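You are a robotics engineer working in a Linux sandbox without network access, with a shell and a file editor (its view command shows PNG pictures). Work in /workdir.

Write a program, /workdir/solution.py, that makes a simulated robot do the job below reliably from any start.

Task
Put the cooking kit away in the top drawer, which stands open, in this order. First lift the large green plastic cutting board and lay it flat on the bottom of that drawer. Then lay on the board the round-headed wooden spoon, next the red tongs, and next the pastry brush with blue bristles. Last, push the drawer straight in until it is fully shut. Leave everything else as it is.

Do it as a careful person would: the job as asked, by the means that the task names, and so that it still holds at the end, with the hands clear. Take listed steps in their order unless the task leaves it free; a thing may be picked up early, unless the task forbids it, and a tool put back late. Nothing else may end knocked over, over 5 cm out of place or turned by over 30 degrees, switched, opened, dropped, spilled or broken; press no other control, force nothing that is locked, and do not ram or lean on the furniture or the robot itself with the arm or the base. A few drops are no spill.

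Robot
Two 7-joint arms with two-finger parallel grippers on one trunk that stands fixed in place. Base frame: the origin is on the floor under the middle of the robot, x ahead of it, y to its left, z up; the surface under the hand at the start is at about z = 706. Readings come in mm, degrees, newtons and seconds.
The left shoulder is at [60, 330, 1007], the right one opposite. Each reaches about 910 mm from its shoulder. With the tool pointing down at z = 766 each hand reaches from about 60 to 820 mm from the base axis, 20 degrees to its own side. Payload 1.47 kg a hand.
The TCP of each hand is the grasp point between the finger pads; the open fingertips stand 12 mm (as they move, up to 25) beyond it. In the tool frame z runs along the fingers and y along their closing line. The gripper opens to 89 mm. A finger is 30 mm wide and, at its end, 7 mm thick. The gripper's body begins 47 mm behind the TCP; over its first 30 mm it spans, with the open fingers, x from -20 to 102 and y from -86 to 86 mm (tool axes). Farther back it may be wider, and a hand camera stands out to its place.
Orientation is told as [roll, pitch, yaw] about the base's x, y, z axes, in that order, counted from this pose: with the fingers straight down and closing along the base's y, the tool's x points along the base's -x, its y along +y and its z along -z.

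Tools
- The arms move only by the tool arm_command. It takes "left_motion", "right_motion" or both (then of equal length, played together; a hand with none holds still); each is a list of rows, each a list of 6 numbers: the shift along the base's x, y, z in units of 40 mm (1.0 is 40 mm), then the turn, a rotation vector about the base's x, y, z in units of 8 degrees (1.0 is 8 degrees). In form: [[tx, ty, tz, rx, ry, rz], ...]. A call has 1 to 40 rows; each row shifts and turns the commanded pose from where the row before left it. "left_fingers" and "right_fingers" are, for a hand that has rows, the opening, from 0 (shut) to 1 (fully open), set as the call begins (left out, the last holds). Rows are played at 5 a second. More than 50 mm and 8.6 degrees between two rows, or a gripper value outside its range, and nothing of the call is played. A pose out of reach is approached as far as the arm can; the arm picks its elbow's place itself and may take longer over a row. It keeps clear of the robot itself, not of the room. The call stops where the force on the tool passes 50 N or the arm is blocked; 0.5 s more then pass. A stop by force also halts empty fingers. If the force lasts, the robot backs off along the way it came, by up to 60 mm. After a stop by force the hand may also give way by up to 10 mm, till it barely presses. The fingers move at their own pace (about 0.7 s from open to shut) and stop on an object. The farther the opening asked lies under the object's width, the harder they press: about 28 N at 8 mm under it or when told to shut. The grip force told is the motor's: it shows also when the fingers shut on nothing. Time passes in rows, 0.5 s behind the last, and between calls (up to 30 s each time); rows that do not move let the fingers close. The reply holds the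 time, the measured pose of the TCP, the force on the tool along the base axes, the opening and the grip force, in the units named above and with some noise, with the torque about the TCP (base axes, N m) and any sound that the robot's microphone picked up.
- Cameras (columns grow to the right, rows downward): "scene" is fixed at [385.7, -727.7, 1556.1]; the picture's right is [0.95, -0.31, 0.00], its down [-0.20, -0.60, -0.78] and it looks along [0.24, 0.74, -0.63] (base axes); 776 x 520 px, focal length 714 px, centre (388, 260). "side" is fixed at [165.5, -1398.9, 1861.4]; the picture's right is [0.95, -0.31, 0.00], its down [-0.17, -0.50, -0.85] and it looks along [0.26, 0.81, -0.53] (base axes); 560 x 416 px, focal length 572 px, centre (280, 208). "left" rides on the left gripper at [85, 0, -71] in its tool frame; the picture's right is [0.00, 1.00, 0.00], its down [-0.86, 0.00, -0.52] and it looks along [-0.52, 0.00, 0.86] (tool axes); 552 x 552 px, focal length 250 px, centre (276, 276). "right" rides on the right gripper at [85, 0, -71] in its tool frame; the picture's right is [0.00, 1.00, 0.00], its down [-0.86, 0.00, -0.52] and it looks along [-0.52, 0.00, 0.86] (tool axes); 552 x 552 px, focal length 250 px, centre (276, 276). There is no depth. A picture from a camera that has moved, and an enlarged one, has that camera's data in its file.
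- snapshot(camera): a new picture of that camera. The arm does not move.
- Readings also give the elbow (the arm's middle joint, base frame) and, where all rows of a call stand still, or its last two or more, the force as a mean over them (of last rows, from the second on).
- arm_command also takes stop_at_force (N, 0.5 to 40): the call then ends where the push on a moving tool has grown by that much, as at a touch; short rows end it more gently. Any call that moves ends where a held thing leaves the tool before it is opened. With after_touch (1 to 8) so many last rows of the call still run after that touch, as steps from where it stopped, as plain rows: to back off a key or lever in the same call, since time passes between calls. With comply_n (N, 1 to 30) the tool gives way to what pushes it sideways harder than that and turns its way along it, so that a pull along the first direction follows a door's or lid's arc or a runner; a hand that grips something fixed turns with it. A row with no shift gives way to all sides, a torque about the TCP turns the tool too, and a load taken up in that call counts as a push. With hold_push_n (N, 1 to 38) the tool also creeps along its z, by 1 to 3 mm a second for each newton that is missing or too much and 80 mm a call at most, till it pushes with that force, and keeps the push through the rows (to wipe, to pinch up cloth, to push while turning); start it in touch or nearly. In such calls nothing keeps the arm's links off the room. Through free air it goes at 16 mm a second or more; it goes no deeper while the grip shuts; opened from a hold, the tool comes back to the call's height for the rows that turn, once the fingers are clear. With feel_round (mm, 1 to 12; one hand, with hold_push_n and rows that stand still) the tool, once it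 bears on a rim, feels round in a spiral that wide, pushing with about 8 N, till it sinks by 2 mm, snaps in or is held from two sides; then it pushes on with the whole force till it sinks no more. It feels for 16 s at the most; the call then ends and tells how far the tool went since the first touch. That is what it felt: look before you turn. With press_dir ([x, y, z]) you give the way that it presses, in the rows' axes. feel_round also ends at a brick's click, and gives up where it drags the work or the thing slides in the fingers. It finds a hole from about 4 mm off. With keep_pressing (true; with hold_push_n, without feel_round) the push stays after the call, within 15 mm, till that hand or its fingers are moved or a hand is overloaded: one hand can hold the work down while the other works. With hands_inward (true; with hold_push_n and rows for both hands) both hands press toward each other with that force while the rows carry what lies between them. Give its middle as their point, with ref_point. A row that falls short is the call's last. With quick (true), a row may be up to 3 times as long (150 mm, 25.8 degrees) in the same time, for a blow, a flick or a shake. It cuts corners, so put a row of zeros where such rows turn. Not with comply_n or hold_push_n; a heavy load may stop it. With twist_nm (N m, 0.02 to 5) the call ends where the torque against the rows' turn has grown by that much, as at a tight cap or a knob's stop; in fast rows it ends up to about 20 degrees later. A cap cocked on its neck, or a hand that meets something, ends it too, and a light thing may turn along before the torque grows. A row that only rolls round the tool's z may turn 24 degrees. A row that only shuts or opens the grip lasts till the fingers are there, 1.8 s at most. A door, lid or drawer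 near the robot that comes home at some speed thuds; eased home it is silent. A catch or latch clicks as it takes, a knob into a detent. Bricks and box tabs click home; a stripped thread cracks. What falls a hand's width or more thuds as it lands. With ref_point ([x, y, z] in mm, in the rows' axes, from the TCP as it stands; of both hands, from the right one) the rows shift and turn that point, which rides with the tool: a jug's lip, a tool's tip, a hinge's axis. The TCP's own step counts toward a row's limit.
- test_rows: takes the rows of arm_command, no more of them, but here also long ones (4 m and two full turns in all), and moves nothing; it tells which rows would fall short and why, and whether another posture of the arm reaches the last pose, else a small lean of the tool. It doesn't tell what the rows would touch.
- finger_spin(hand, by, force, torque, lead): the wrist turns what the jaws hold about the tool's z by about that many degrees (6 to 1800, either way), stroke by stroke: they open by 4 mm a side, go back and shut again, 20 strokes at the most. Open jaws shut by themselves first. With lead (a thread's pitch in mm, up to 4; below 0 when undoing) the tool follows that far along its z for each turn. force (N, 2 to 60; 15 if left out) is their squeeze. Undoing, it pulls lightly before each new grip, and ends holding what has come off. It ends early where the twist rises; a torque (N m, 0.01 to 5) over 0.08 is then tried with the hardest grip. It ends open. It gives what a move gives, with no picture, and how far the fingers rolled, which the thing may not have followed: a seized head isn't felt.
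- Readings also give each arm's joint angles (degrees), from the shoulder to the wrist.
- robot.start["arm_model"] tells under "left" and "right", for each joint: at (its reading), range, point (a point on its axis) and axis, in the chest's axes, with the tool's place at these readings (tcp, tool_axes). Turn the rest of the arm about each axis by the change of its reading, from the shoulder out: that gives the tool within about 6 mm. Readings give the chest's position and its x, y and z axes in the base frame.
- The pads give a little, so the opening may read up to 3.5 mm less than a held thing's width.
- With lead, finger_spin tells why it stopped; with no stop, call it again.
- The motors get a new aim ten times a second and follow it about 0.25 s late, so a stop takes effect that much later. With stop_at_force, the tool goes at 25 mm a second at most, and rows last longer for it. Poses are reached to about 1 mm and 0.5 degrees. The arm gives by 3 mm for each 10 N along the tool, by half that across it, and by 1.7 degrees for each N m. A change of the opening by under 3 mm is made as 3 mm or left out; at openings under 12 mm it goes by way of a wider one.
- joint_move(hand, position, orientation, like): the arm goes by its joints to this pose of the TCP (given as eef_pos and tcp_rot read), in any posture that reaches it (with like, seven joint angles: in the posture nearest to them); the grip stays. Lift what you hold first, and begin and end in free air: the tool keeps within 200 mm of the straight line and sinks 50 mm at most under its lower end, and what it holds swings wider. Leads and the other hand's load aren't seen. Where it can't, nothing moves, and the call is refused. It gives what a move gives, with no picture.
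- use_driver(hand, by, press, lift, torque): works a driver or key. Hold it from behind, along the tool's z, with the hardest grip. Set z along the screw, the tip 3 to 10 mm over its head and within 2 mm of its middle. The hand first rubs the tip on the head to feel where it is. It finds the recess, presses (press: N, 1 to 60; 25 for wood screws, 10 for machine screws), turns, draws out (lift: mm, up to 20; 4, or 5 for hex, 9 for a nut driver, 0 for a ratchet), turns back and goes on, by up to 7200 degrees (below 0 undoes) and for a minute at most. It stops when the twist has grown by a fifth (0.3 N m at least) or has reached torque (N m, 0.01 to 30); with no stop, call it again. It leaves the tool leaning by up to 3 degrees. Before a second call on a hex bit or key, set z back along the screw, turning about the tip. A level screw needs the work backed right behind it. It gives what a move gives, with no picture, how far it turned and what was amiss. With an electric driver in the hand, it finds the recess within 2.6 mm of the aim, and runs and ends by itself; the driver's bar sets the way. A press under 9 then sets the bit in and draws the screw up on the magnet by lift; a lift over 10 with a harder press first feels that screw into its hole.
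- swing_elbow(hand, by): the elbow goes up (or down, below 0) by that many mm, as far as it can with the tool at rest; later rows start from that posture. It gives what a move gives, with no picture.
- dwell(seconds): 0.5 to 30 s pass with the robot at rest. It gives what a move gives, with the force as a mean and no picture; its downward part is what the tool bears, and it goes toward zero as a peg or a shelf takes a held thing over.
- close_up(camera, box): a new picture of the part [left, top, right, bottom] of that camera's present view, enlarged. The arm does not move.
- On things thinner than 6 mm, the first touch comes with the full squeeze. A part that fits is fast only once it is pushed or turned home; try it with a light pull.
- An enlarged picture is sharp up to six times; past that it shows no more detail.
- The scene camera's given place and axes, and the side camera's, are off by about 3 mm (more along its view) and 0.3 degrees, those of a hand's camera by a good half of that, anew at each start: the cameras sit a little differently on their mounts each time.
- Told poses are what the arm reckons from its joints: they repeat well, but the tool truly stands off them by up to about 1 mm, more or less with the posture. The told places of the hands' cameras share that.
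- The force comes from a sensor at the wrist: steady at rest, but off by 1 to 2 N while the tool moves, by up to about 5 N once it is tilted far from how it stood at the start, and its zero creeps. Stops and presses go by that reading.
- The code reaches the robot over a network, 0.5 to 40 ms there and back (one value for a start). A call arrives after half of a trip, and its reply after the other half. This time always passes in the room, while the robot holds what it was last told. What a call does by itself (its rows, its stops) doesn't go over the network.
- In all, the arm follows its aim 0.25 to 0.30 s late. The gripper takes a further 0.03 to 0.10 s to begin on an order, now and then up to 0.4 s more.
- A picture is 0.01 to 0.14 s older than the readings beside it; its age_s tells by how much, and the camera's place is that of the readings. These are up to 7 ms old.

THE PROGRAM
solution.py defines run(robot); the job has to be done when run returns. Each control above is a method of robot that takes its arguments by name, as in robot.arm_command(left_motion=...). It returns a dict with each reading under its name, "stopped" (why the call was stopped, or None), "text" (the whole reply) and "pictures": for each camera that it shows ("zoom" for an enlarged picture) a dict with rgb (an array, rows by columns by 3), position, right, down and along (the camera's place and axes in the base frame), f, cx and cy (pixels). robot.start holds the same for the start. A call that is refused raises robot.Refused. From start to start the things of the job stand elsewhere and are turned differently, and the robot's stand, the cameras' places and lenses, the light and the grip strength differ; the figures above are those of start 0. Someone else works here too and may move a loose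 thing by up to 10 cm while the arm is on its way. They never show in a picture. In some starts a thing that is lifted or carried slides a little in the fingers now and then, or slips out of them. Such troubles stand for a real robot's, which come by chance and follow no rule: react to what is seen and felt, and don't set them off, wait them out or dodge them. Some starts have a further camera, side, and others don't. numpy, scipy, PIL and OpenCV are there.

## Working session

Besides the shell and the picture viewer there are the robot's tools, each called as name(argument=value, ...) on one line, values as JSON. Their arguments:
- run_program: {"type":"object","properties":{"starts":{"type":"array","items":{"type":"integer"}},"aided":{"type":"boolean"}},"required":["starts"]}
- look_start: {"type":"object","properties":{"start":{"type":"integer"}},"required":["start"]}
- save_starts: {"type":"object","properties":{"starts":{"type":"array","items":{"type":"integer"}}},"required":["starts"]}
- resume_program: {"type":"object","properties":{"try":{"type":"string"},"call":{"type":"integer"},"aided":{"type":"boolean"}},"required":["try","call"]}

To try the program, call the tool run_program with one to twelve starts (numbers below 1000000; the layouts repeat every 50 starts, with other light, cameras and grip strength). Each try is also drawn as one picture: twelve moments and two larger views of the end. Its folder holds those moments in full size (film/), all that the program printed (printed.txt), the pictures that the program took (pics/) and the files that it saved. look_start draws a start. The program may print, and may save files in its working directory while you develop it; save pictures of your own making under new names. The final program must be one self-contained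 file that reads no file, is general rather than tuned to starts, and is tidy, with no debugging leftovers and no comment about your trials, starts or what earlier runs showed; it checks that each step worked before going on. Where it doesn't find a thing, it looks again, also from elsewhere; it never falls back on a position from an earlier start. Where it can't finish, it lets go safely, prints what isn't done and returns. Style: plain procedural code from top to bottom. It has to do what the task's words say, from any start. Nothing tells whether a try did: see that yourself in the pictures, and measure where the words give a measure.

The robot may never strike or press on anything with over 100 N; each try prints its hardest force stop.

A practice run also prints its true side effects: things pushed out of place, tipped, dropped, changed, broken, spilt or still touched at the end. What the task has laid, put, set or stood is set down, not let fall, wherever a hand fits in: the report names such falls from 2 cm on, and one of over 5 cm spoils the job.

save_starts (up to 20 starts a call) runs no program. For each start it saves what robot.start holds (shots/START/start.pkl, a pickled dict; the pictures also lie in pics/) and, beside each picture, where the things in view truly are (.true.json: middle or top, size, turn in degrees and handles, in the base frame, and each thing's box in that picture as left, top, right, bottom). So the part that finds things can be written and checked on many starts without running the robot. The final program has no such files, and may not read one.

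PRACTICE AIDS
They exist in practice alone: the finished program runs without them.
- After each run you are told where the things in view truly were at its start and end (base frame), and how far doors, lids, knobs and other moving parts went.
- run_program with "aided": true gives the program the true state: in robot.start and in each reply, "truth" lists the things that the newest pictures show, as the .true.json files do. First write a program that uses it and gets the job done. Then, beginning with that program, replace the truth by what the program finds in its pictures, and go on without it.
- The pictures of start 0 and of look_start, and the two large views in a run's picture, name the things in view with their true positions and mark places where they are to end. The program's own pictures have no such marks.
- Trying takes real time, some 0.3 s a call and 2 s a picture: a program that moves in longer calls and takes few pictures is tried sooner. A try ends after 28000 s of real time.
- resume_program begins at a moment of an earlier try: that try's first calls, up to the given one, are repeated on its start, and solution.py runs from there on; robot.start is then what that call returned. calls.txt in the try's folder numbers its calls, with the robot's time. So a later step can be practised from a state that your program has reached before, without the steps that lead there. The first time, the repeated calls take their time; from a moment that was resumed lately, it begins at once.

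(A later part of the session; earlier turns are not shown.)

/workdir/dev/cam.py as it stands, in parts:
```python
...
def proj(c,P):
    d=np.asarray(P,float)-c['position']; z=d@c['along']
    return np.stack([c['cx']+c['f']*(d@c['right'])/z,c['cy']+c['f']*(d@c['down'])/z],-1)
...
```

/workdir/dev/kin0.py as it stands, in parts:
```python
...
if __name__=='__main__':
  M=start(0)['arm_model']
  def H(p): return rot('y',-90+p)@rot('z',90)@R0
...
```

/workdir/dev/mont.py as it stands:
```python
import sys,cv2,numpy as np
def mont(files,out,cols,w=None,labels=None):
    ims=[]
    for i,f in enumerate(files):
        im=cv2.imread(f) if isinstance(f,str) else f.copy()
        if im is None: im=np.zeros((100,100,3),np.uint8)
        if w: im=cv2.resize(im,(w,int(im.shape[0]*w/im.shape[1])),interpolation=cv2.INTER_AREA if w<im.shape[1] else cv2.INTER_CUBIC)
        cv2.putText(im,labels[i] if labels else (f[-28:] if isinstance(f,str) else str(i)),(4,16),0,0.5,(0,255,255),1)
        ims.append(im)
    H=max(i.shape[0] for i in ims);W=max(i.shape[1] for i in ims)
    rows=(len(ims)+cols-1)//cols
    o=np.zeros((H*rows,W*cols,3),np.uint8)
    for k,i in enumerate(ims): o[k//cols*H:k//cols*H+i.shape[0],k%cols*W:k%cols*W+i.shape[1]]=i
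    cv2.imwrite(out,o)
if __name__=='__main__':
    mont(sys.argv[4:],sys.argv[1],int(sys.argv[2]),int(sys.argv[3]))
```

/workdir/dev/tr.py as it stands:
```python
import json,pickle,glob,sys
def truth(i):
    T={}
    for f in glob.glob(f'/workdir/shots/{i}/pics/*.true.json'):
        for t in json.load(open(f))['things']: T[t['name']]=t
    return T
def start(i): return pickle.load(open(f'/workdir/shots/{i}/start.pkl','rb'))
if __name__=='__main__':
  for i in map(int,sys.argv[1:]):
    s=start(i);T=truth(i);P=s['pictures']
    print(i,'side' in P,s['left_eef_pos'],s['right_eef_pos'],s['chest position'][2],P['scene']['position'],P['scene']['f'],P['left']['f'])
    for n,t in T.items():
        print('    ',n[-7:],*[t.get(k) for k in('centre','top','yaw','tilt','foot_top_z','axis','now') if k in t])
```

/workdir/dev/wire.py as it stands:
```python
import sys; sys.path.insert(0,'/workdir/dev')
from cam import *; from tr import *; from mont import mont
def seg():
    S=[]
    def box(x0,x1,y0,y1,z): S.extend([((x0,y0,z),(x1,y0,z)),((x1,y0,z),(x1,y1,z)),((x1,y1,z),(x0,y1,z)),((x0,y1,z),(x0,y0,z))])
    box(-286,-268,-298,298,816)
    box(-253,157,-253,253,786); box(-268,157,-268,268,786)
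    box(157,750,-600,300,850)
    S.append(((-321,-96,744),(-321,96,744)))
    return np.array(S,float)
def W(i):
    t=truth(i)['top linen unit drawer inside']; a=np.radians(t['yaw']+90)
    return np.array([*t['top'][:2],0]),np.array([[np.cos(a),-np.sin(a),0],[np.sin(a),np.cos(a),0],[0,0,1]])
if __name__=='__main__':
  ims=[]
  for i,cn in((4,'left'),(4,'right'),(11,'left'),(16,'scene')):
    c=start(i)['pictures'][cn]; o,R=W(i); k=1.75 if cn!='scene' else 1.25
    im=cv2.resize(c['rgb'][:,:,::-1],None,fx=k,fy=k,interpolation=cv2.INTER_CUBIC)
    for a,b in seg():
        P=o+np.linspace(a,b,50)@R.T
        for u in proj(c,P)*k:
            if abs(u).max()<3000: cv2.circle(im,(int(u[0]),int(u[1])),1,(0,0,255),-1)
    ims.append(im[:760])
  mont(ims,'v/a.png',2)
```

View /workdir/start0/pics/000_scene.png

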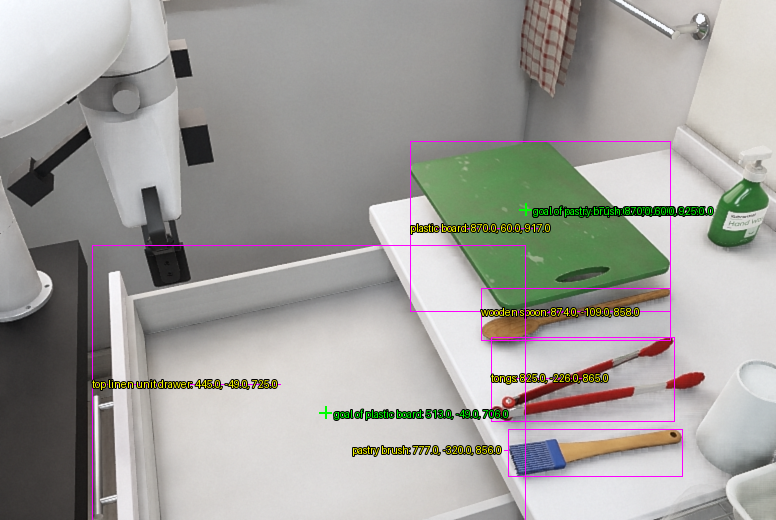

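```bash
cd /workdir; python3 dev/mont.py v/a.png 4 480 $(for i in 1 11 12 16 18 22 26 27 30 36 38 19; do echo shots/$i/pics/000_scene.png; done); ls shots/1 shots/1/pics; cat > dev/lay.py <<'E'
import sys; sys.path.insert(0,'/workdir/dev')
from wire import *
for i in range(40):
    o,R=W(i);o=o+R[:,0]*157;T=truth(i);y0=np.degrees(np.arctan2(R[1,0],R[0,0]));s=start(i)
    print(i,'base',((-o)@R)[:2].round(),round(y0),'side' in s['pictures'],'cam',((s['pictures']['scene']['position']-o)@R).round(),end=' ')
    for n in('wooden spoon','tongs','pastry brush'):
        if n in T: print(n[-5:],((T[n]['centre']-o)@R)[:2].round(),round((T[n]['yaw']-y0+180)%360-180),end=' ')
        else: print(n,'none',end=' ')
    print()
E
python3 dev/lay.py
```

```text
shots/1:
pics
start.pkl

shots/1/pics:
000_left.json
000_left.png
000_left.true.json
000_right.json
000_right.png
000_right.true.json
000_scene.json
000_scene.png
000_scene.true.json
000_side.json
000_side.png
000_side.true.json
0 base [-670.   49.] 0 True cam [-284. -679. 1556.] spoon [204. -60.] -180 tongs [ 155. -177.] 0 brush [ 107. -271.] 172 
1 base [-670.   -1.] 0 True cam [  27.  -44. 1879.] spoon [61. 50.] -93 tongs [ 155. -177.] 0 brush [  94. -322.] 178 
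2 base [-670.   -1.] 0 True cam [ 135. -216. 1876.] spoon [ 220. -138.] -177 tongs [123. -59.] -179 brush [  79. -260.] 165 
3 base [-670.   -1.] 0 True cam [  29. -178. 1864.] spoon [122. -47.] 3 tongs [ 103. -123.] 0 brush [  96. -288.] 18 
4 base [-670. -251.] 0 True cam [ 265.   -6. 1858.] spoon [216. -69.] 13 tongs [ 155. -177.] 0 brush [  83. -327.] -175 
5 base [-670.  -51.] 0 True cam [  87.   26. 1851.] spoon [177. -76.] -176 tongs [ 155. -177.] 0 brush [ 120. -251.] 0 
6 base [-670.   49.] 0 True cam [-395. -157. 1794.] spoon [199. -66.] -176 tongs [ 112. -176.] 10 brush [ 120. -251.] 0 
7 base [-670.  149.] 0 True cam [  64.   26. 1855.] spoon [179. -81.] -8 tongs [ 145. -184.] -175 brush [ 120. -251.] 0 
8 base [-670.   49.] 0 True cam [ 146. -174. 1855.] spoon [203. -84.] 7 tongs [ 155. -176.] 0 brush [ 105. -276.] -155 
9 base [-670.   49.] 0 True cam [ 158.   80. 1928.] spoon [148. -97.] 179 tongs [ 155. -177.] 0 brush [ 120. -251.] 0 
10 base [-670. -151.] 0 True cam [ 244. -178. 1815.] spoon [144. -38.] -178 tongs [ 215. -150.] 168 brush [  75. -262.] -17 
11 base [-670. -351.] -45 True cam [ 293.  -80. 1870.] spoon [272. -66.] -7 tongs [ 156. -177.] 0 brush [ 121. -251.] 0 
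12 base [-670.  249.] 0 True cam [ 142.  233. 1875.] spoon [303. -46.] -177 tongs [ 155. -177.] 0 brush [ 120. -251.] 0 
13 base [-670.  249.] 0 True cam [ 303. -106. 1859.] spoon [309. -55.] 170 tongs [ 172. -156.] 4 brush [  82. -298.] -180 
14 base [-670.   99.] 0 True cam [-427.  -84. 1793.] spoon [177. -31.] -4 tongs [ 195. -147.] 14 brush [ 120. -251.] 0 
15 base [-670.   49.] 0 True cam [  62. -723. 1543.] spoon [ 213. -114.] -176 tongs [ 266. -208.] 179 brush [164. -34.] 8 
16 base [-720.   -1.] 0 True cam [ 106.   73. 1963.] spoon [383. -92.] -8 tongs [ 229. -201.] 176 brush [  80. -294.] 15 
17 base [-670.  -51.] 0 True cam [  69. -125. 1904.] spoon [256. -75.] -175 tongs [ 155. -177.] 0 brush [  97. -296.] 23 
18 base [-670.   49.] 0 True cam [ 251.  203. 2240.] spoon [410. -27.] 103 tongs [ 147. -189.] -176 brush [ 120. -251.] 0 
19 base [-670.   49.] 0 True cam [  94. -355. 1849.] spoon [313. -27.] 2 tongs [ 212. -173.] 4 brush [ 120. -251.] 0 
20 base [-720. -301.] -45 True cam [  65.   -8. 1953.] spoon [ 190. -121.] 0 tongs [ 353. -203.] 178 brush [  76. -318.] -174 
21 base [-670.   49.] 0 True cam [-292.   33. 1854.] spoon [165. -48.] -169 tongs [ 120. -198.] -3 brush [  90. -303.] -175 
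22 base [-670.   99.] 0 True cam [  90.  220. 1916.] spoon [394. -90.] 110 tongs [ 24. -75.] 93 brush [ 120. -251.] 0 
23 base [-670. -351.] -45 True cam [ -35. -886. 1419.] spoon [219. -42.] -177 tongs [ 288. -173.] -179 brush [ 121. -251.] 0 
24 base [-670.   49.] 0 True cam [-165. -594. 1708.] spoon [227. -62.] 170 tongs [ 155. -177.] 0 brush [  73. -286.] -155 
25 base [-670. -151.] 0 True cam [ 158.  -28. 1868.] spoon [203. -72.] -5 tongs [ 155. -176.] 0 brush [  87. -303.] 13 
26 base [-670.  -51.] 0 True cam [ 176.  174. 1826.] spoon [ 190. -121.] 0 tongs [ 155. -176.] 0 brush [ 105. -260.] -10 
27 base [-670.   49.] 0 True cam [  20. -220. 1828.] spoon [ 190. -121.] 0 tongs [ 155. -177.] 0 brush [129. -53.] -173 
28 base [-670.   49.] 0 True cam [-103. -112. 1943.] spoon [325. -53.] 8 tongs [ 318. -174.] 15 brush [  96. -303.] 162 
29 base [-670.   49.] 0 True cam [ 152. -194. 1813.] spoon [ 182. -103.] 1 tongs [ 155. -177.] 0 brush [ 120. -251.] 0 
30 base [-720. -301.] -45 True cam [-185.  242. 1894.] spoon [164. -91.] -3 tongs [ 378. -220.] -8 brush [ 102. -211.] 14 
31 base [-670.   99.] 0 True cam [-137.  -34. 1864.] spoon [186. -84.] -178 tongs [ 155. -177.] 0 brush [ 120. -251.] 0 
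32 base [-670.   49.] 0 True cam [  84. -195. 1832.] spoon [190. -62.] -175 tongs [  99. -152.] -5 brush [ 120. -251.] 0 
33 base [-720. -301.] -45 True cam [  32. -124. 1920.] spoon [ 296. -102.] 1 tongs [ 155. -176.] 0 brush [  94. -244.] -178 
34 base [-720. -101.] 0 True cam [ 145. -256. 1820.] spoon [169. -61.] -173 tongs [ 155. -177.] 0 brush [  79. -287.] -9 
35 base [-670.   49.] 0 True cam [  -84. -1010.  1765.] spoon [ 190. -121.] 0 tongs [251. -44.] 173 brush [  72. -254.] -17 
36 base [-670. -151.] 0 True cam [ 166.   26. 1855.] spoon [ 130. -107.] 177 tongs [ 128. -183.] 178 brush [  97. -294.] -157 
37 base [-670.  -51.] 0 True cam [ 277.   90. 1793.] spoon [150. -81.] -170 tongs [ 155. -176.] 0 brush [ 120. -251.] 0 
38 base [-670. -351.] -45 True cam [  51.   54. 1905.] spoon [356. -22.] -96 tongs [126. -92.] 149 brush [  95. -267.] 159 
39 base [-670.  -51.] 0 True cam [ 104. -174. 1869.] spoon [195. -70.] 173 tongs [ 180. -219.] 2 brush [  81. -317.] 9 
```

View /workdir/v/a.png

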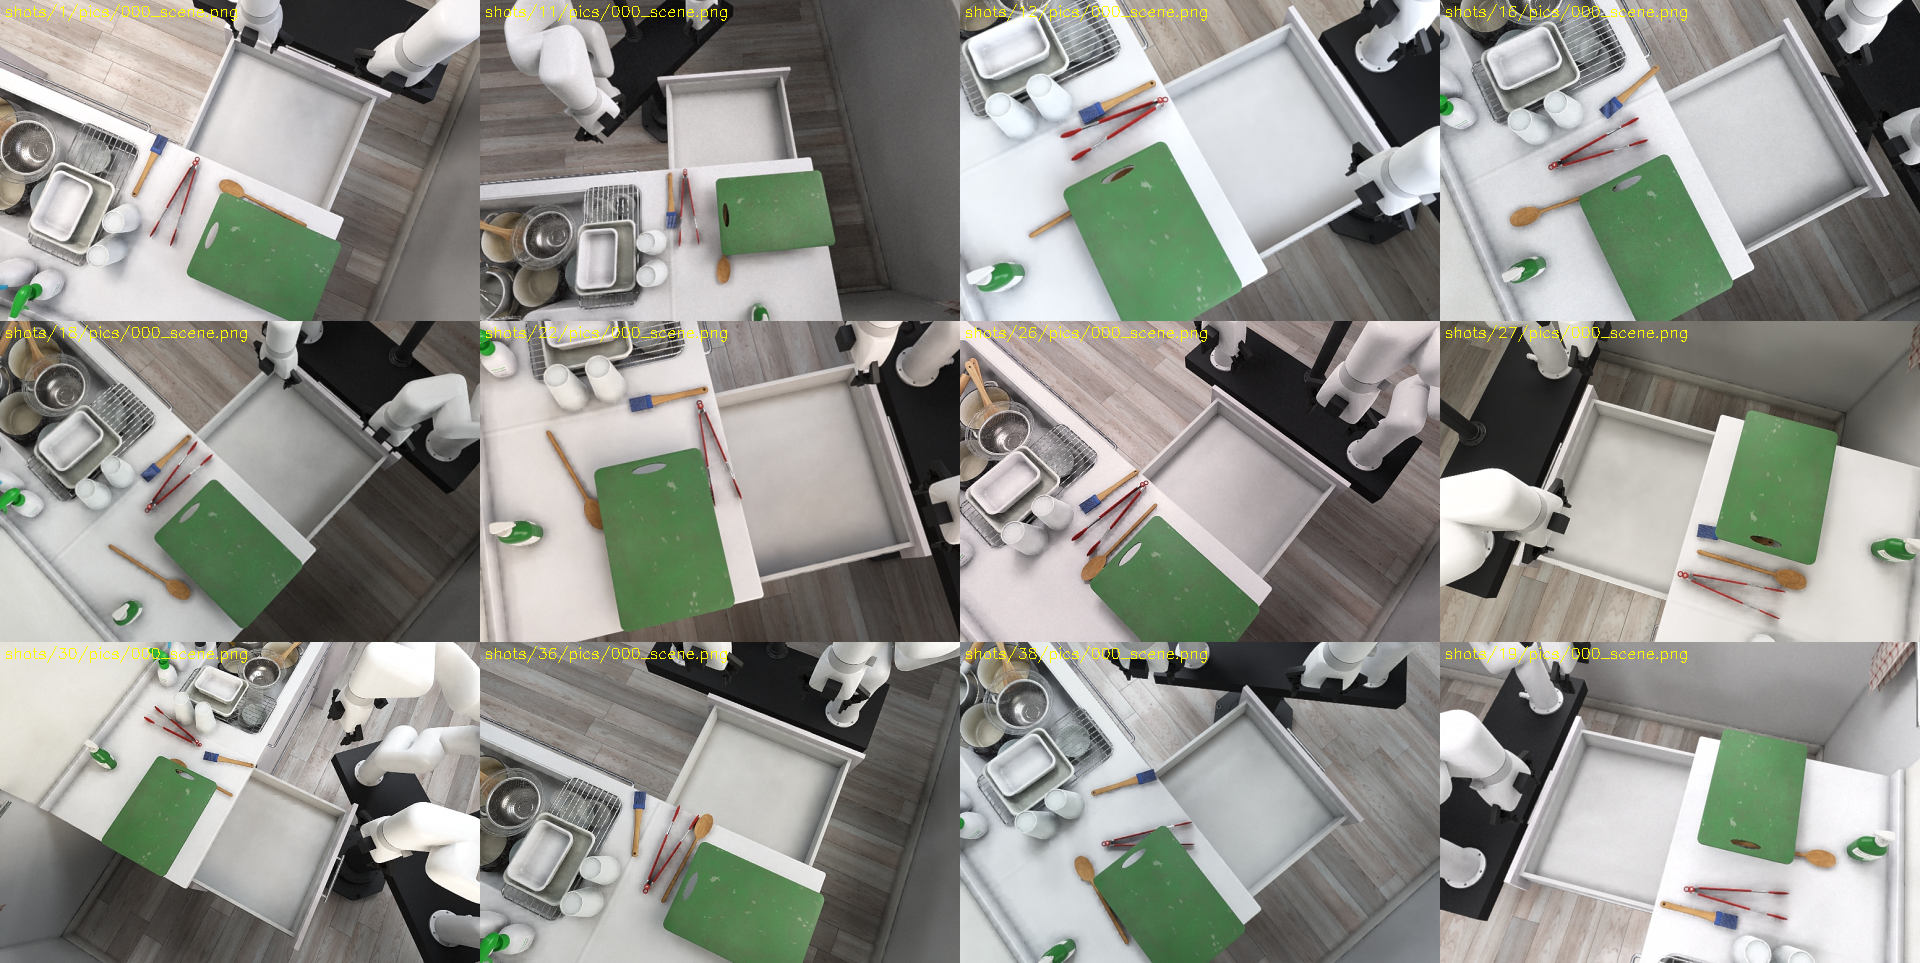

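```bash
cd /workdir; for r in runs/*; do echo $r $(ls $r/pics/*.png | xargs -n1 basename); done; python3 - <<'E'
import sys; sys.path.insert(0,'dev')
from tr import *
s=start(0); print(s['arm_model']['right']); print(s['chest axes']); print(s.keys()); print(s['pictures']['left'].keys())
print(json.dumps(truth(0),indent=0)[:3000].replace('\n',' '))
E
cat runs/009_start0/printed.txt | cut -c1-220
```

```text
runs/003_start0 000_left.png 000_right.png 000_scene.png 000_side.png 002_left.png 006_left.png 007_zoom.png 010_left.png 011_scene.png 012_side.png 013_right.png
runs/004_start0 000_left.png 000_right.png 000_scene.png 000_side.png 004_left.png 006_left.png 011_left.png 014_left.png 018_left.png 021_left.png 025_left.png 026_scene.png 027_side.png 030_left.png
runs/005_start0 000_left.png 000_right.png 000_scene.png 000_side.png 039_left.png 041_left.png 043_left.png 045_left.png
runs/006_start0 000_left.png 000_right.png 000_scene.png 000_side.png 009_scene.png 013_scene.png 017_scene.png 018_left.png 023_scene.png 027_scene.png 030_scene.png 033_scene.png 036_scene.png 037_left.png 039_scene.png 041_scene.png 043_scene.png 045_scene.png 047_scene.png 048_left.png 050_scene.png 052_scene.png
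runs/007_start0 025_scene.png 030_scene.png 032_scene.png 034_scene.png 035_left.png 037_scene.png 039_scene.png 041_scene.png 043_scene.png 044_left.png 046_scene.png 048_scene.png 050_scene.png 052_scene.png 054_scene.png
runs/008_start0 059_scene.png 063_right.png 064_zoom.png 065_zoom.png 066_zoom.png 068_left.png 069_scene.png 070_zoom.png
runs/009_start0 060_scene.png 069_right.png 072_right.png 077_right.png 083_right.png 087_right.png 092_right.png 098_right.png 101_right.png 106_right.png
{'at': [69.59, -29.2, -27.52, 108.92, -13.08, 97.24, -136.48], 'range': [[-175.0, 175.0], [-116.0, 118.0], [-175.0, 175.0], [-3.0, 181.0], [-175.0, 175.0], [-95.0, 178.0], [-175.0, 175.0]], 'point': [[60.0, -330.0, 0.0], [60.0, -330.0, 0.0], [10.2, -464.0, 255.8], [47.1, -434.3, 278.5], [298.9, -220.0, 396.6], [298.9, -220.0, 396.6], [354.1, -167.6, 299.6]], 'axis': [[0.0, 0.0, 1.0], [-0.9372, 0.3487, 0.0], [-0.1701, -0.4572, 0.873], [-0.6905, 0.6873, 0.2254], [0.7202, 0.6822, 0.1262], [-0.6878, 0.7259, 0.0009], [-0.0005, 0.0008, -1.0]], 'slides': [False, False, False, False, False, False, False], 'tcp': [354.0, -167.5, 149.8], 'tool_axes': [[-1.0, 0.0011, 0.0005], [0.0011, 1.0, 0.0008], [-0.0005, 0.0008, -1.0]]}
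[[1.0, -0.0002, 0.0], [0.0002, 1.0, 0.0], [0.0, 0.0, 1.0]]
dict_keys(['stopped', 'text', 'clock', 'left_eef_pos', 'left_tcp_rot', 'left_force', 'left_torque', 'left_gripper_width', 'left_gripper_force', 'left_joint angles', 'left_elbow', 'right_eef_pos', 'right_tcp_rot', 'right_force', 'right_torque', 'right_gripper_width', 'right_gripper_force', 'right_joint angles', 'right_elbow', 'chest position', 'chest axes', 'pictures', 'arm_model'])
dict_keys(['position', 'right', 'down', 'along', 'f', 'cx', 'cy', 'age_s', 'rgb'])
{ "plastic board": { "name": "plastic board", "centre": [ 870.0, 60.0, 917.0 ], "size": [ 380.0, 260.0, 11.0 ], "yaw": -90.0, "tilt": 1, "foot_top_z": [ 907.0, 926.0 ], "box": [ 132, 423, 327, 475 ] }, "top linen unit drawer inside": { "name": "top linen unit drawer inside", "top": [ 513.0, -49.0, 706.0 ], "size": [ 507.0, 506.0 ], "yaw": -90.0 }, "wooden spoon": { "name": "wooden spoon", "centre": [ 874.0, -109.0, 858.0 ], "size": [ 299.0, 48.0, 16.0 ], "yaw": 180.0, "tilt": 0, "foot_top_z": [ 850.0, 866.0 ], "handles": [ [ 933.0, -110.0, 856.0 ] ] }, "tongs": { "name": "tongs", "centre": [ 825.0, -226.0, 865.0 ], "size": [ 269.0, 45.0, 30.0 ], "yaw": 0.0, "tilt": 0, "foot_top_z": [ 850.0, 880.0 ], "handles": [ [ 793.0, -240.0, 865.0 ] ], "box": [ 56, 379, 90, 413 ] }, "pastry brush": { "name": "pastry brush", "centre": [ 777.0, -320.0, 856.0 ], "size": [ 206.0, 36.0, 11.0 ], "yaw": 172.0, "tilt": 5, "foot_top_z": [ 848.0, 865.0 ], "handles": [ [ 815.0, -325.0, 855.0 ] ], "box": [ 17, 373, 60, 426 ] }, "top linen unit drawer": { "name": "top linen unit drawer", "centre": [ 445.0, -49.0, 725.0 ], "handles": [ [ 192.0, -49.0, 744.0 ] ], "moves": "slides", "axis": [ -1.0, 0.0, 0.0 ], "now": 450.0, "shut_open": [ 0.0, 495.0 ], "box": [ 0, 43, 358, 358 ] } }
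58.0 left [349.0, 349.5, 1099.7] [-0.1, 0.2, -0.5] F [0.6, 0.2, -0.3] T [-0.02, 0.09, -0.01] w 53.6 0.1 [26.6, -39.2, -19.8, 126.5, -12.2, 91.1, -169.8] None
61.8 right [720.0, -200.3, 1060.3] [0.0, 34.9, -170.3] F [-1.2, 1.6, -0.6] T [-0.22, -0.23, -0.19] w 88.8 0.1 [33.1, 15.5, -24.3, 98.0, 9.7, 33.2, -4.6] None
63.4 right [811.0, -108.4, 929.1] [0.2, 35.1, -179.5] F [-1.1, 1.3, -0.8] T [-0.17, -0.23, -0.12] w 30.8 0.1 [34.8, 47.4, -24.8, 72.1, 10.3, 30.1, 15.0] None
64.4 right [810.7, -108.1, 929.3] [0.2, 35.2, -179.4] F [-1.0, 1.4, -0.4] T [-0.2, -0.19, -0.15] w 30.8 0.1 [34.9, 47.3, -24.8, 72.3, 10.3, 30.0, 14.9] None
67.0 right [820.7, -109.0, 880.4] [0.2, 35.2, -179.9] F [-1.0, 1.4, -0.5] T [-0.2, -0.21, -0.15] w 30.8 0.0 [33.3, 53.2, -23.6, 70.2, 11.0, 26.3, 15.8] None
68.7 right [820.8, -109.1, 880.9] [0.0, 34.7, 180.0] F [-0.8, 1.4, 0.2] T [-0.22, -0.22, -0.16] w 10.8 27.5 [33.0, 53.2, -23.3, 69.7, 11.1, 27.1, 15.6] None
       wooden spoon [874.0, -109.0, 858.0] 179.0 1 [850.0, 866.0] [299.0, 48.0, 16.0]
70.0 right [820.5, -109.8, 919.3] [-0.6, 34.8, 179.6] F [-0.9, 1.5, -1.1] T [-0.21, -0.18, -0.17] w 10.8 28.5 [32.9, 50.1, -23.5, 68.6, 10.6, 30.8, 15.3] None
71.0 right [820.8, -109.4, 919.7] [-0.6, 34.8, 179.6] F [-1.0, 1.5, -0.9] T [-0.21, -0.19, -0.16] w 10.8 27.8 [32.9, 50.1, -23.5, 68.5, 10.6, 30.9, 15.3] None
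       wooden spoon [874.0, -109.0, 897.0] 179.0 2 [888.0, 906.0] [299.0, 48.0, 16.0]
72.4 right [820.8, -109.2, 881.2] [0.2, 35.2, -179.9] F [-1.0, 1.6, -0.8] T [-0.22, -0.18, -0.16] w 10.8 27.8 [33.1, 53.1, -23.2, 70.1, 10.5, 26.4, 16.0] None
73.7 right [820.7, -109.0, 881.0] [0.2, 35.2, -179.9] F [-1.0, 1.3, -0.4] T [-0.19, -0.19, -0.14] w 30.4 0.1 [33.1, 53.1, -23.2, 70.1, 10.5, 26.4, 16.0] None
75.0 right [800.9, -108.8, 961.0] [-0.1, 35.0, 179.9] F [-0.8, 1.6, 0.0] T [-0.22, -0.15, -0.16] w 30.4 0.1 [35.6, 43.3, -25.0, 73.7, 8.5, 32.7, 16.1] None
       wooden spoon [874.0, -108.0, 858.0] 180.0 0 [850.0, 866.0] [299.0, 48.0, 16.0]
77.1 right [767.0, -224.9, 929.4] [-0.1, 34.9, 179.9] F [-1.1, 1.4, -0.4] T [-0.19, -0.21, -0.15] w 66.8 0.0 [27.4, 31.9, -20.8, 96.7, 11.2, 18.9, 3.5] None
78.1 right [767.1, -224.8, 929.8] [-0.1, 34.9, 179.9] F [-1.1, 1.4, -0.4] T [-0.19, -0.21, -0.15] w 66.8 0.0 [27.4, 31.9, -20.8, 96.7, 11.2, 18.9, 3.5] None
80.7 right [775.9, -226.4, 880.1] [-0.1, 34.9, 179.9] F [-1.1, 0.7, -0.2] T [-0.19, -0.17, -0.16] w 66.8 0.2 [24.8, 37.7, -17.9, 95.7, 12.9, 13.9, 2.3] None
82.8 right [776.0, -225.7, 881.1] [0.3, 35.0, 180.0] F [-0.1, 1.9, 1.8] T [-0.19, -0.27, -0.21] w 13.2 25.4 [25.4, 37.8, -18.6, 95.7, 12.5, 13.9, 2.9] None
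       tongs [828.0, -228.0, 865.0] -8.0 0 [850.0, 880.0] [269.0, 45.0, 30.0]
84.1 right [775.4, -225.8, 919.3] [0.0, 35.0, -179.6] F [-0.8, 1.4, -1.6] T [-0.19, -0.1, -0.14] w 13.2 26.5 [25.8, 34.1, -19.4, 94.8, 11.5, 18.3, 2.7] None
85.2 right [775.6, -225.9, 919.4] [0.0, 35.1, -179.6] F [-0.8, 1.5, -1.6] T [-0.21, -0.09, -0.16] w 13.2 25.7 [25.7, 34.1, -19.4, 94.8, 11.5, 18.3, 2.7] None
       tongs [828.0, -227.0, 903.0] -7.0 0 [888.0, 919.0] [269.0, 45.0, 30.0]
86.5 right [776.0, -226.6, 881.3] [0.0, 35.1, 179.8] F [-0.8, 1.6, -1.3] T [-0.22, -0.13, -0.16] w 13.2 25.2 [24.8, 37.6, -18.0, 95.8, 12.4, 13.8, 2.8] None
89.0 right [776.2, -226.1, 880.8] [0.1, 35.0, 179.8] F [-0.8, 1.9, -0.4] T [-0.25, -0.17, -0.17] w 66.8 0.0 [25.0, 37.8, -18.1, 95.7, 12.4, 13.9, 2.9] None
90.3 right [755.2, -226.0, 960.4] [-0.2, 34.8, 180.0] F [-0.7, 1.5, -0.1] T [-0.21, -0.13, -0.16] w 66.8 0.1 [28.5, 27.3, -21.8, 98.5, 8.7, 21.7, 4.7] None
       tongs [829.0, -211.0, 865.0] -1.0 0 [850.0, 880.0] [269.0, 45.0, 30.0]
91.4 right [744.2, -316.6, 929.8] [0.0, 25.2, 172.3] F [-0.5, 1.4, -0.2] T [-0.2, -0.1, -0.09] w 40.0 0.1 [22.7, 29.8, -24.5, 95.1, 13.1, 33.0, 1.9] None
92.5 right [744.4, -317.0, 930.3] [0.1, 25.3, 172.3] F [-0.4, 1.4, -0.3] T [-0.21, -0.11, -0.09] w 40.0 0.0 [22.8, 29.8, -24.6, 95.1, 13.0, 32.9, 2.1] None
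95.0 right [754.4, -316.5, 879.9] [0.0, 24.8, 171.9] F [-0.5, 1.0, -0.2] T [-0.17, -0.1, -0.07] w 40.0 0.0 [20.7, 35.7, -22.2, 94.1, 15.2, 28.6, 1.3] None
97.0 right [754.7, -316.9, 879.8] [0.0, 24.8, 171.9] F [-0.6, 1.1, -0.2] T [-0.18, -0.11, -0.08] w 0.0 22.6 [20.6, 35.7, -22.2, 94.0, 15.3, 28.6, 1.3] None
       pastry brush [782.0, -377.0, 856.0] 171.0 0 [850.0, 861.0] [206.0, 36.0, 11.0]
98.5 right [755.1, -316.0, 920.4] [0.0, 24.9, 171.9] F [-0.4, 1.1, -0.2] T [-0.18, -0.09, -0.08] w 0.0 22.1 [21.4, 32.6, -23.5, 92.0, 13.4, 33.6, 2.5] None
99.5 right [755.0, -316.3, 920.1] [0.0, 24.8, 171.9] F [-0.6, 1.1, -0.2] T [-0.18, -0.11, -0.08] w 0.0 23.0 [21.4, 32.7, -23.5, 92.0, 13.4, 33.6, 2.5] None
       pastry brush [782.0, -377.0, 856.0] 171.0 0 [850.0, 861.0] [206.0, 36.0, 11.0]
100.9 right [754.8, -317.1, 880.4] [0.1, 25.3, 171.9] F [-0.4, 1.1, 0.0] T [-0.18, -0.09, -0.08] w 0.0 22.4 [20.5, 35.5, -21.9, 94.4, 14.7, 27.9, 1.6] None
102.2 right [754.7, -316.8, 881.5] [0.1, 25.3, 172.4] F [-0.5, 0.9, -0.3] T [-0.15, -0.11, -0.06] w 40.0 0.1 [20.2, 35.3, -21.6, 94.5, 14.8, 27.9, 1.1] None
103.5 right [734.4, -316.3, 960.6] [-0.2, 24.7, 171.9] F [-0.7, 1.0, -0.1] T [-0.17, -0.12, -0.07] w 40.0 0.0 [23.2, 26.0, -24.9, 95.1, 10.4, 36.8, 3.9] None
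       pastry brush [782.0, -377.0, 856.0] 171.0 0 [850.0, 861.0] [206.0, 36.0, 11.0]
```

```bash
cd /workdir; python3 dev/mont.py v/a.png 3 600 runs/009_start0/pics/{069,083,098}_right.png runs/008_start0/pics/{063_right,068_left,070_zoom}.png
```

```text
(no output)
```

View /workdir/v/a.png

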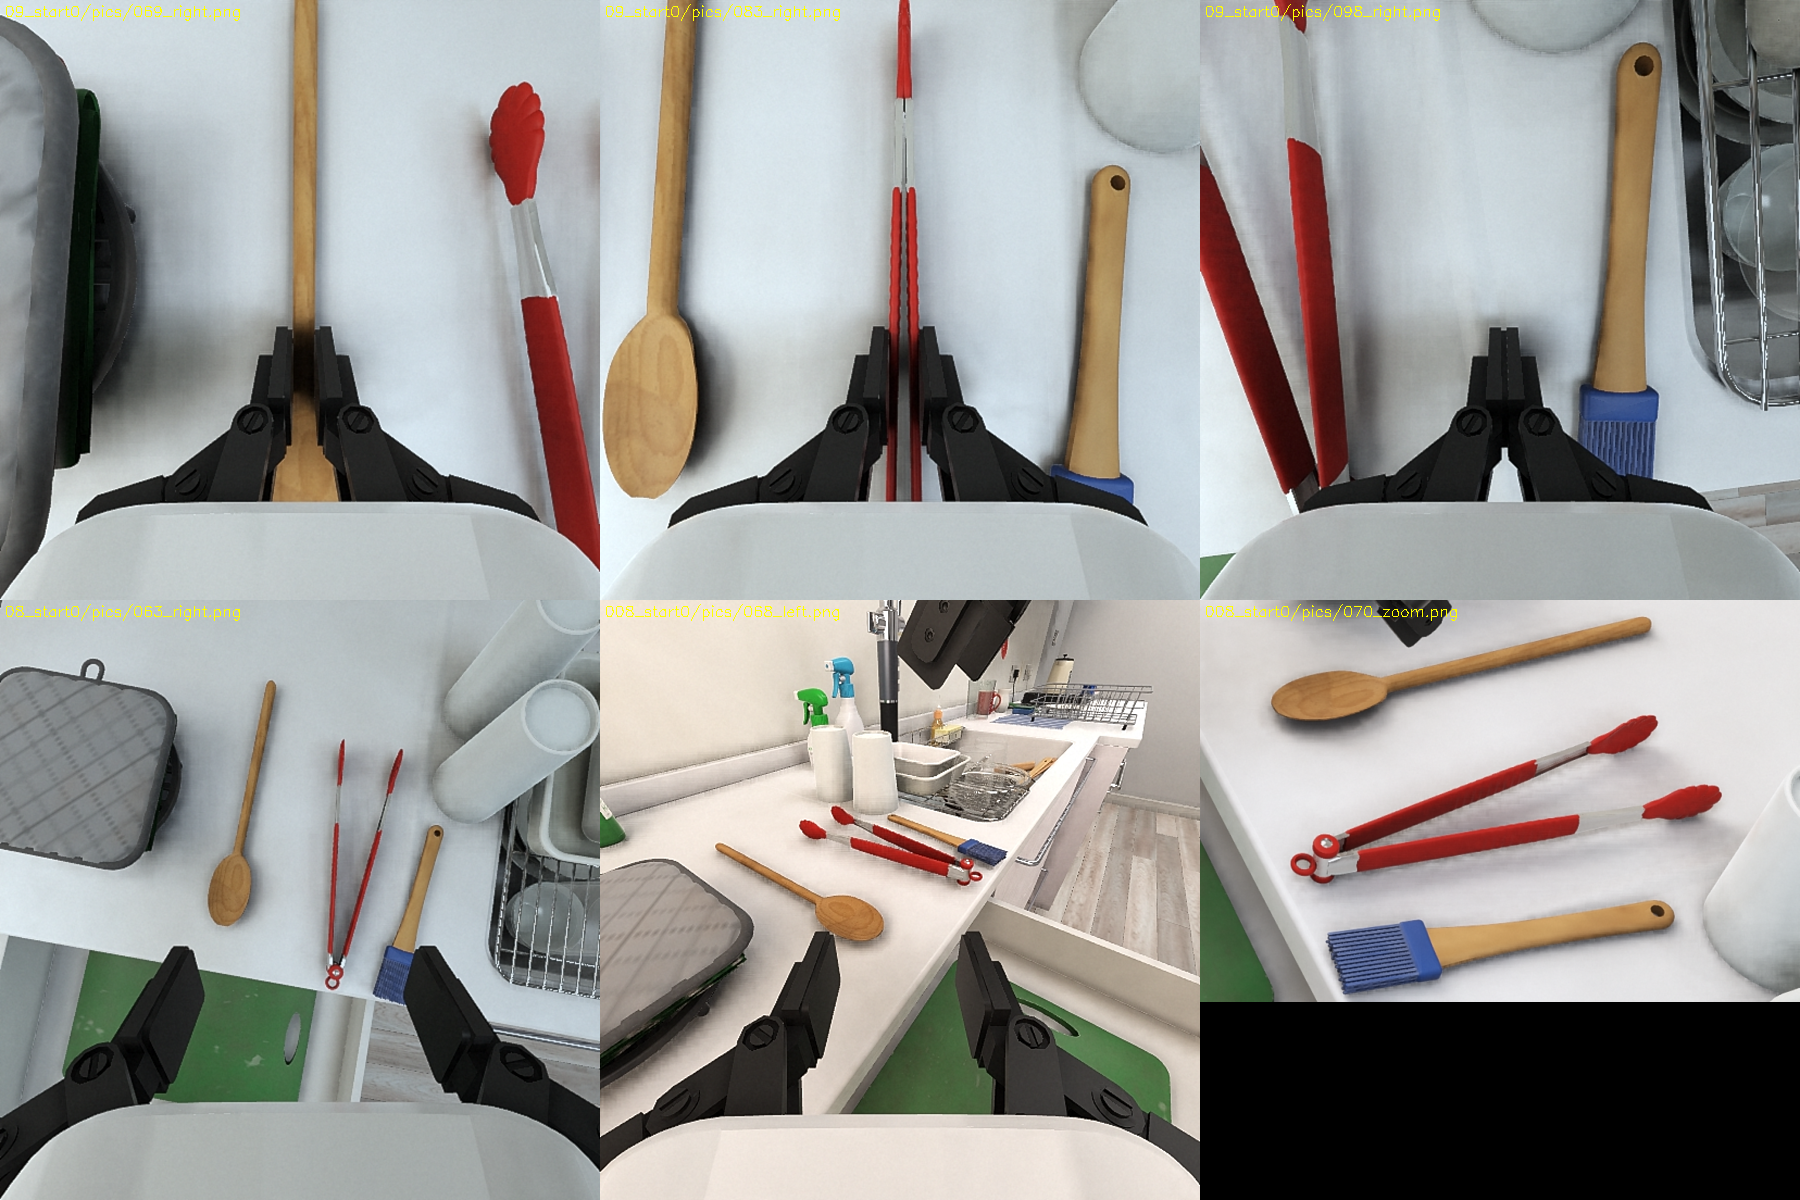

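```bash
cd /workdir; cat > dev/col.py <<'E'
import sys; sys.path.insert(0,'/workdir/dev')
from cam import *; from tr import *
import matplotlib; matplotlib.use('Agg'); import matplotlib.pyplot as plt
E
python3 dev/col.py 2>&1 | tail -1; cat > dev/col.py <<'E'
import sys; sys.path.insert(0,'/workdir/dev')
from cam import *; from tr import *
from mont import mont
def chroma(rgb):
    L=np.log(rgb.astype(np.float32)+12)
    c=np.dstack([L[...,0]-L[...,1],L[...,2]-L[...,1]])
    g=rgb.min(axis=2)
    return c-np.median(c[(g>=np.percentile(g,60))&(rgb.max(axis=2)<250)],axis=0)
img=np.full((900,900,3),255,np.uint8)
def dot(c,col,r=2): cv2.circle(img,(int(400+c[0]*250),int(450-c[1]*250)),r,col,-1)
for k in np.arange(-1.5,2,.5):
    cv2.line(img,(int(400+k*250),0),(int(400+k*250),900),(220,220,220)); cv2.line(img,(0,int(450-k*250)),(900,int(450-k*250)),(220,220,220))
    cv2.putText(img,str(k),(int(400+k*250),890),0,.4,(0,0,0)); cv2.putText(img,str(k),(0,int(450-k*250)),0,.4,(0,0,0))
rng=np.random.default_rng(0)
for i in range(40):
    s=start(i)
    for cn,p in s['pictures'].items():
        c=chroma(p['rgb']).reshape(-1,2)
        for x in c[rng.integers(0,len(c),300)]: dot(x,(170,170,170),0)
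for i in range(40):
    s=start(i);T=truth(i)
    for cn,p in s['pictures'].items():
        p={k:np.array(v) if isinstance(v,list) else v for k,v in p.items()}
        C=chroma(p['rgb'])
        for n,x,col in(('wooden spoon',108,(0,140,255)),('wooden spoon',-50,(0,90,160)),('pastry brush',75,(255,0,0)),('pastry brush',10,(0,200,200)),('plastic board',0,(0,160,0)),('tongs',-40,(0,0,255))):
            t=T[n];a=np.radians(t['yaw']);P=np.array(t['centre'])+x*np.array([np.cos(a),np.sin(a),0])
            u=proj(p,P).astype(int)
            if 3<u[0]<C.shape[1]-4 and 3<u[1]<C.shape[0]-4:
                w=C[u[1]-3:u[1]+4,u[0]-3:u[0]+4].reshape(-1,2); o=np.argsort(-np.linalg.norm(w,axis=1))
                dot(w[o[2:8]].mean(0),col)
cv2.imwrite('v/a.png',img)
E
python3 dev/col.py
```

```text
ModuleNotFoundError: No module named 'matplotlib'
```

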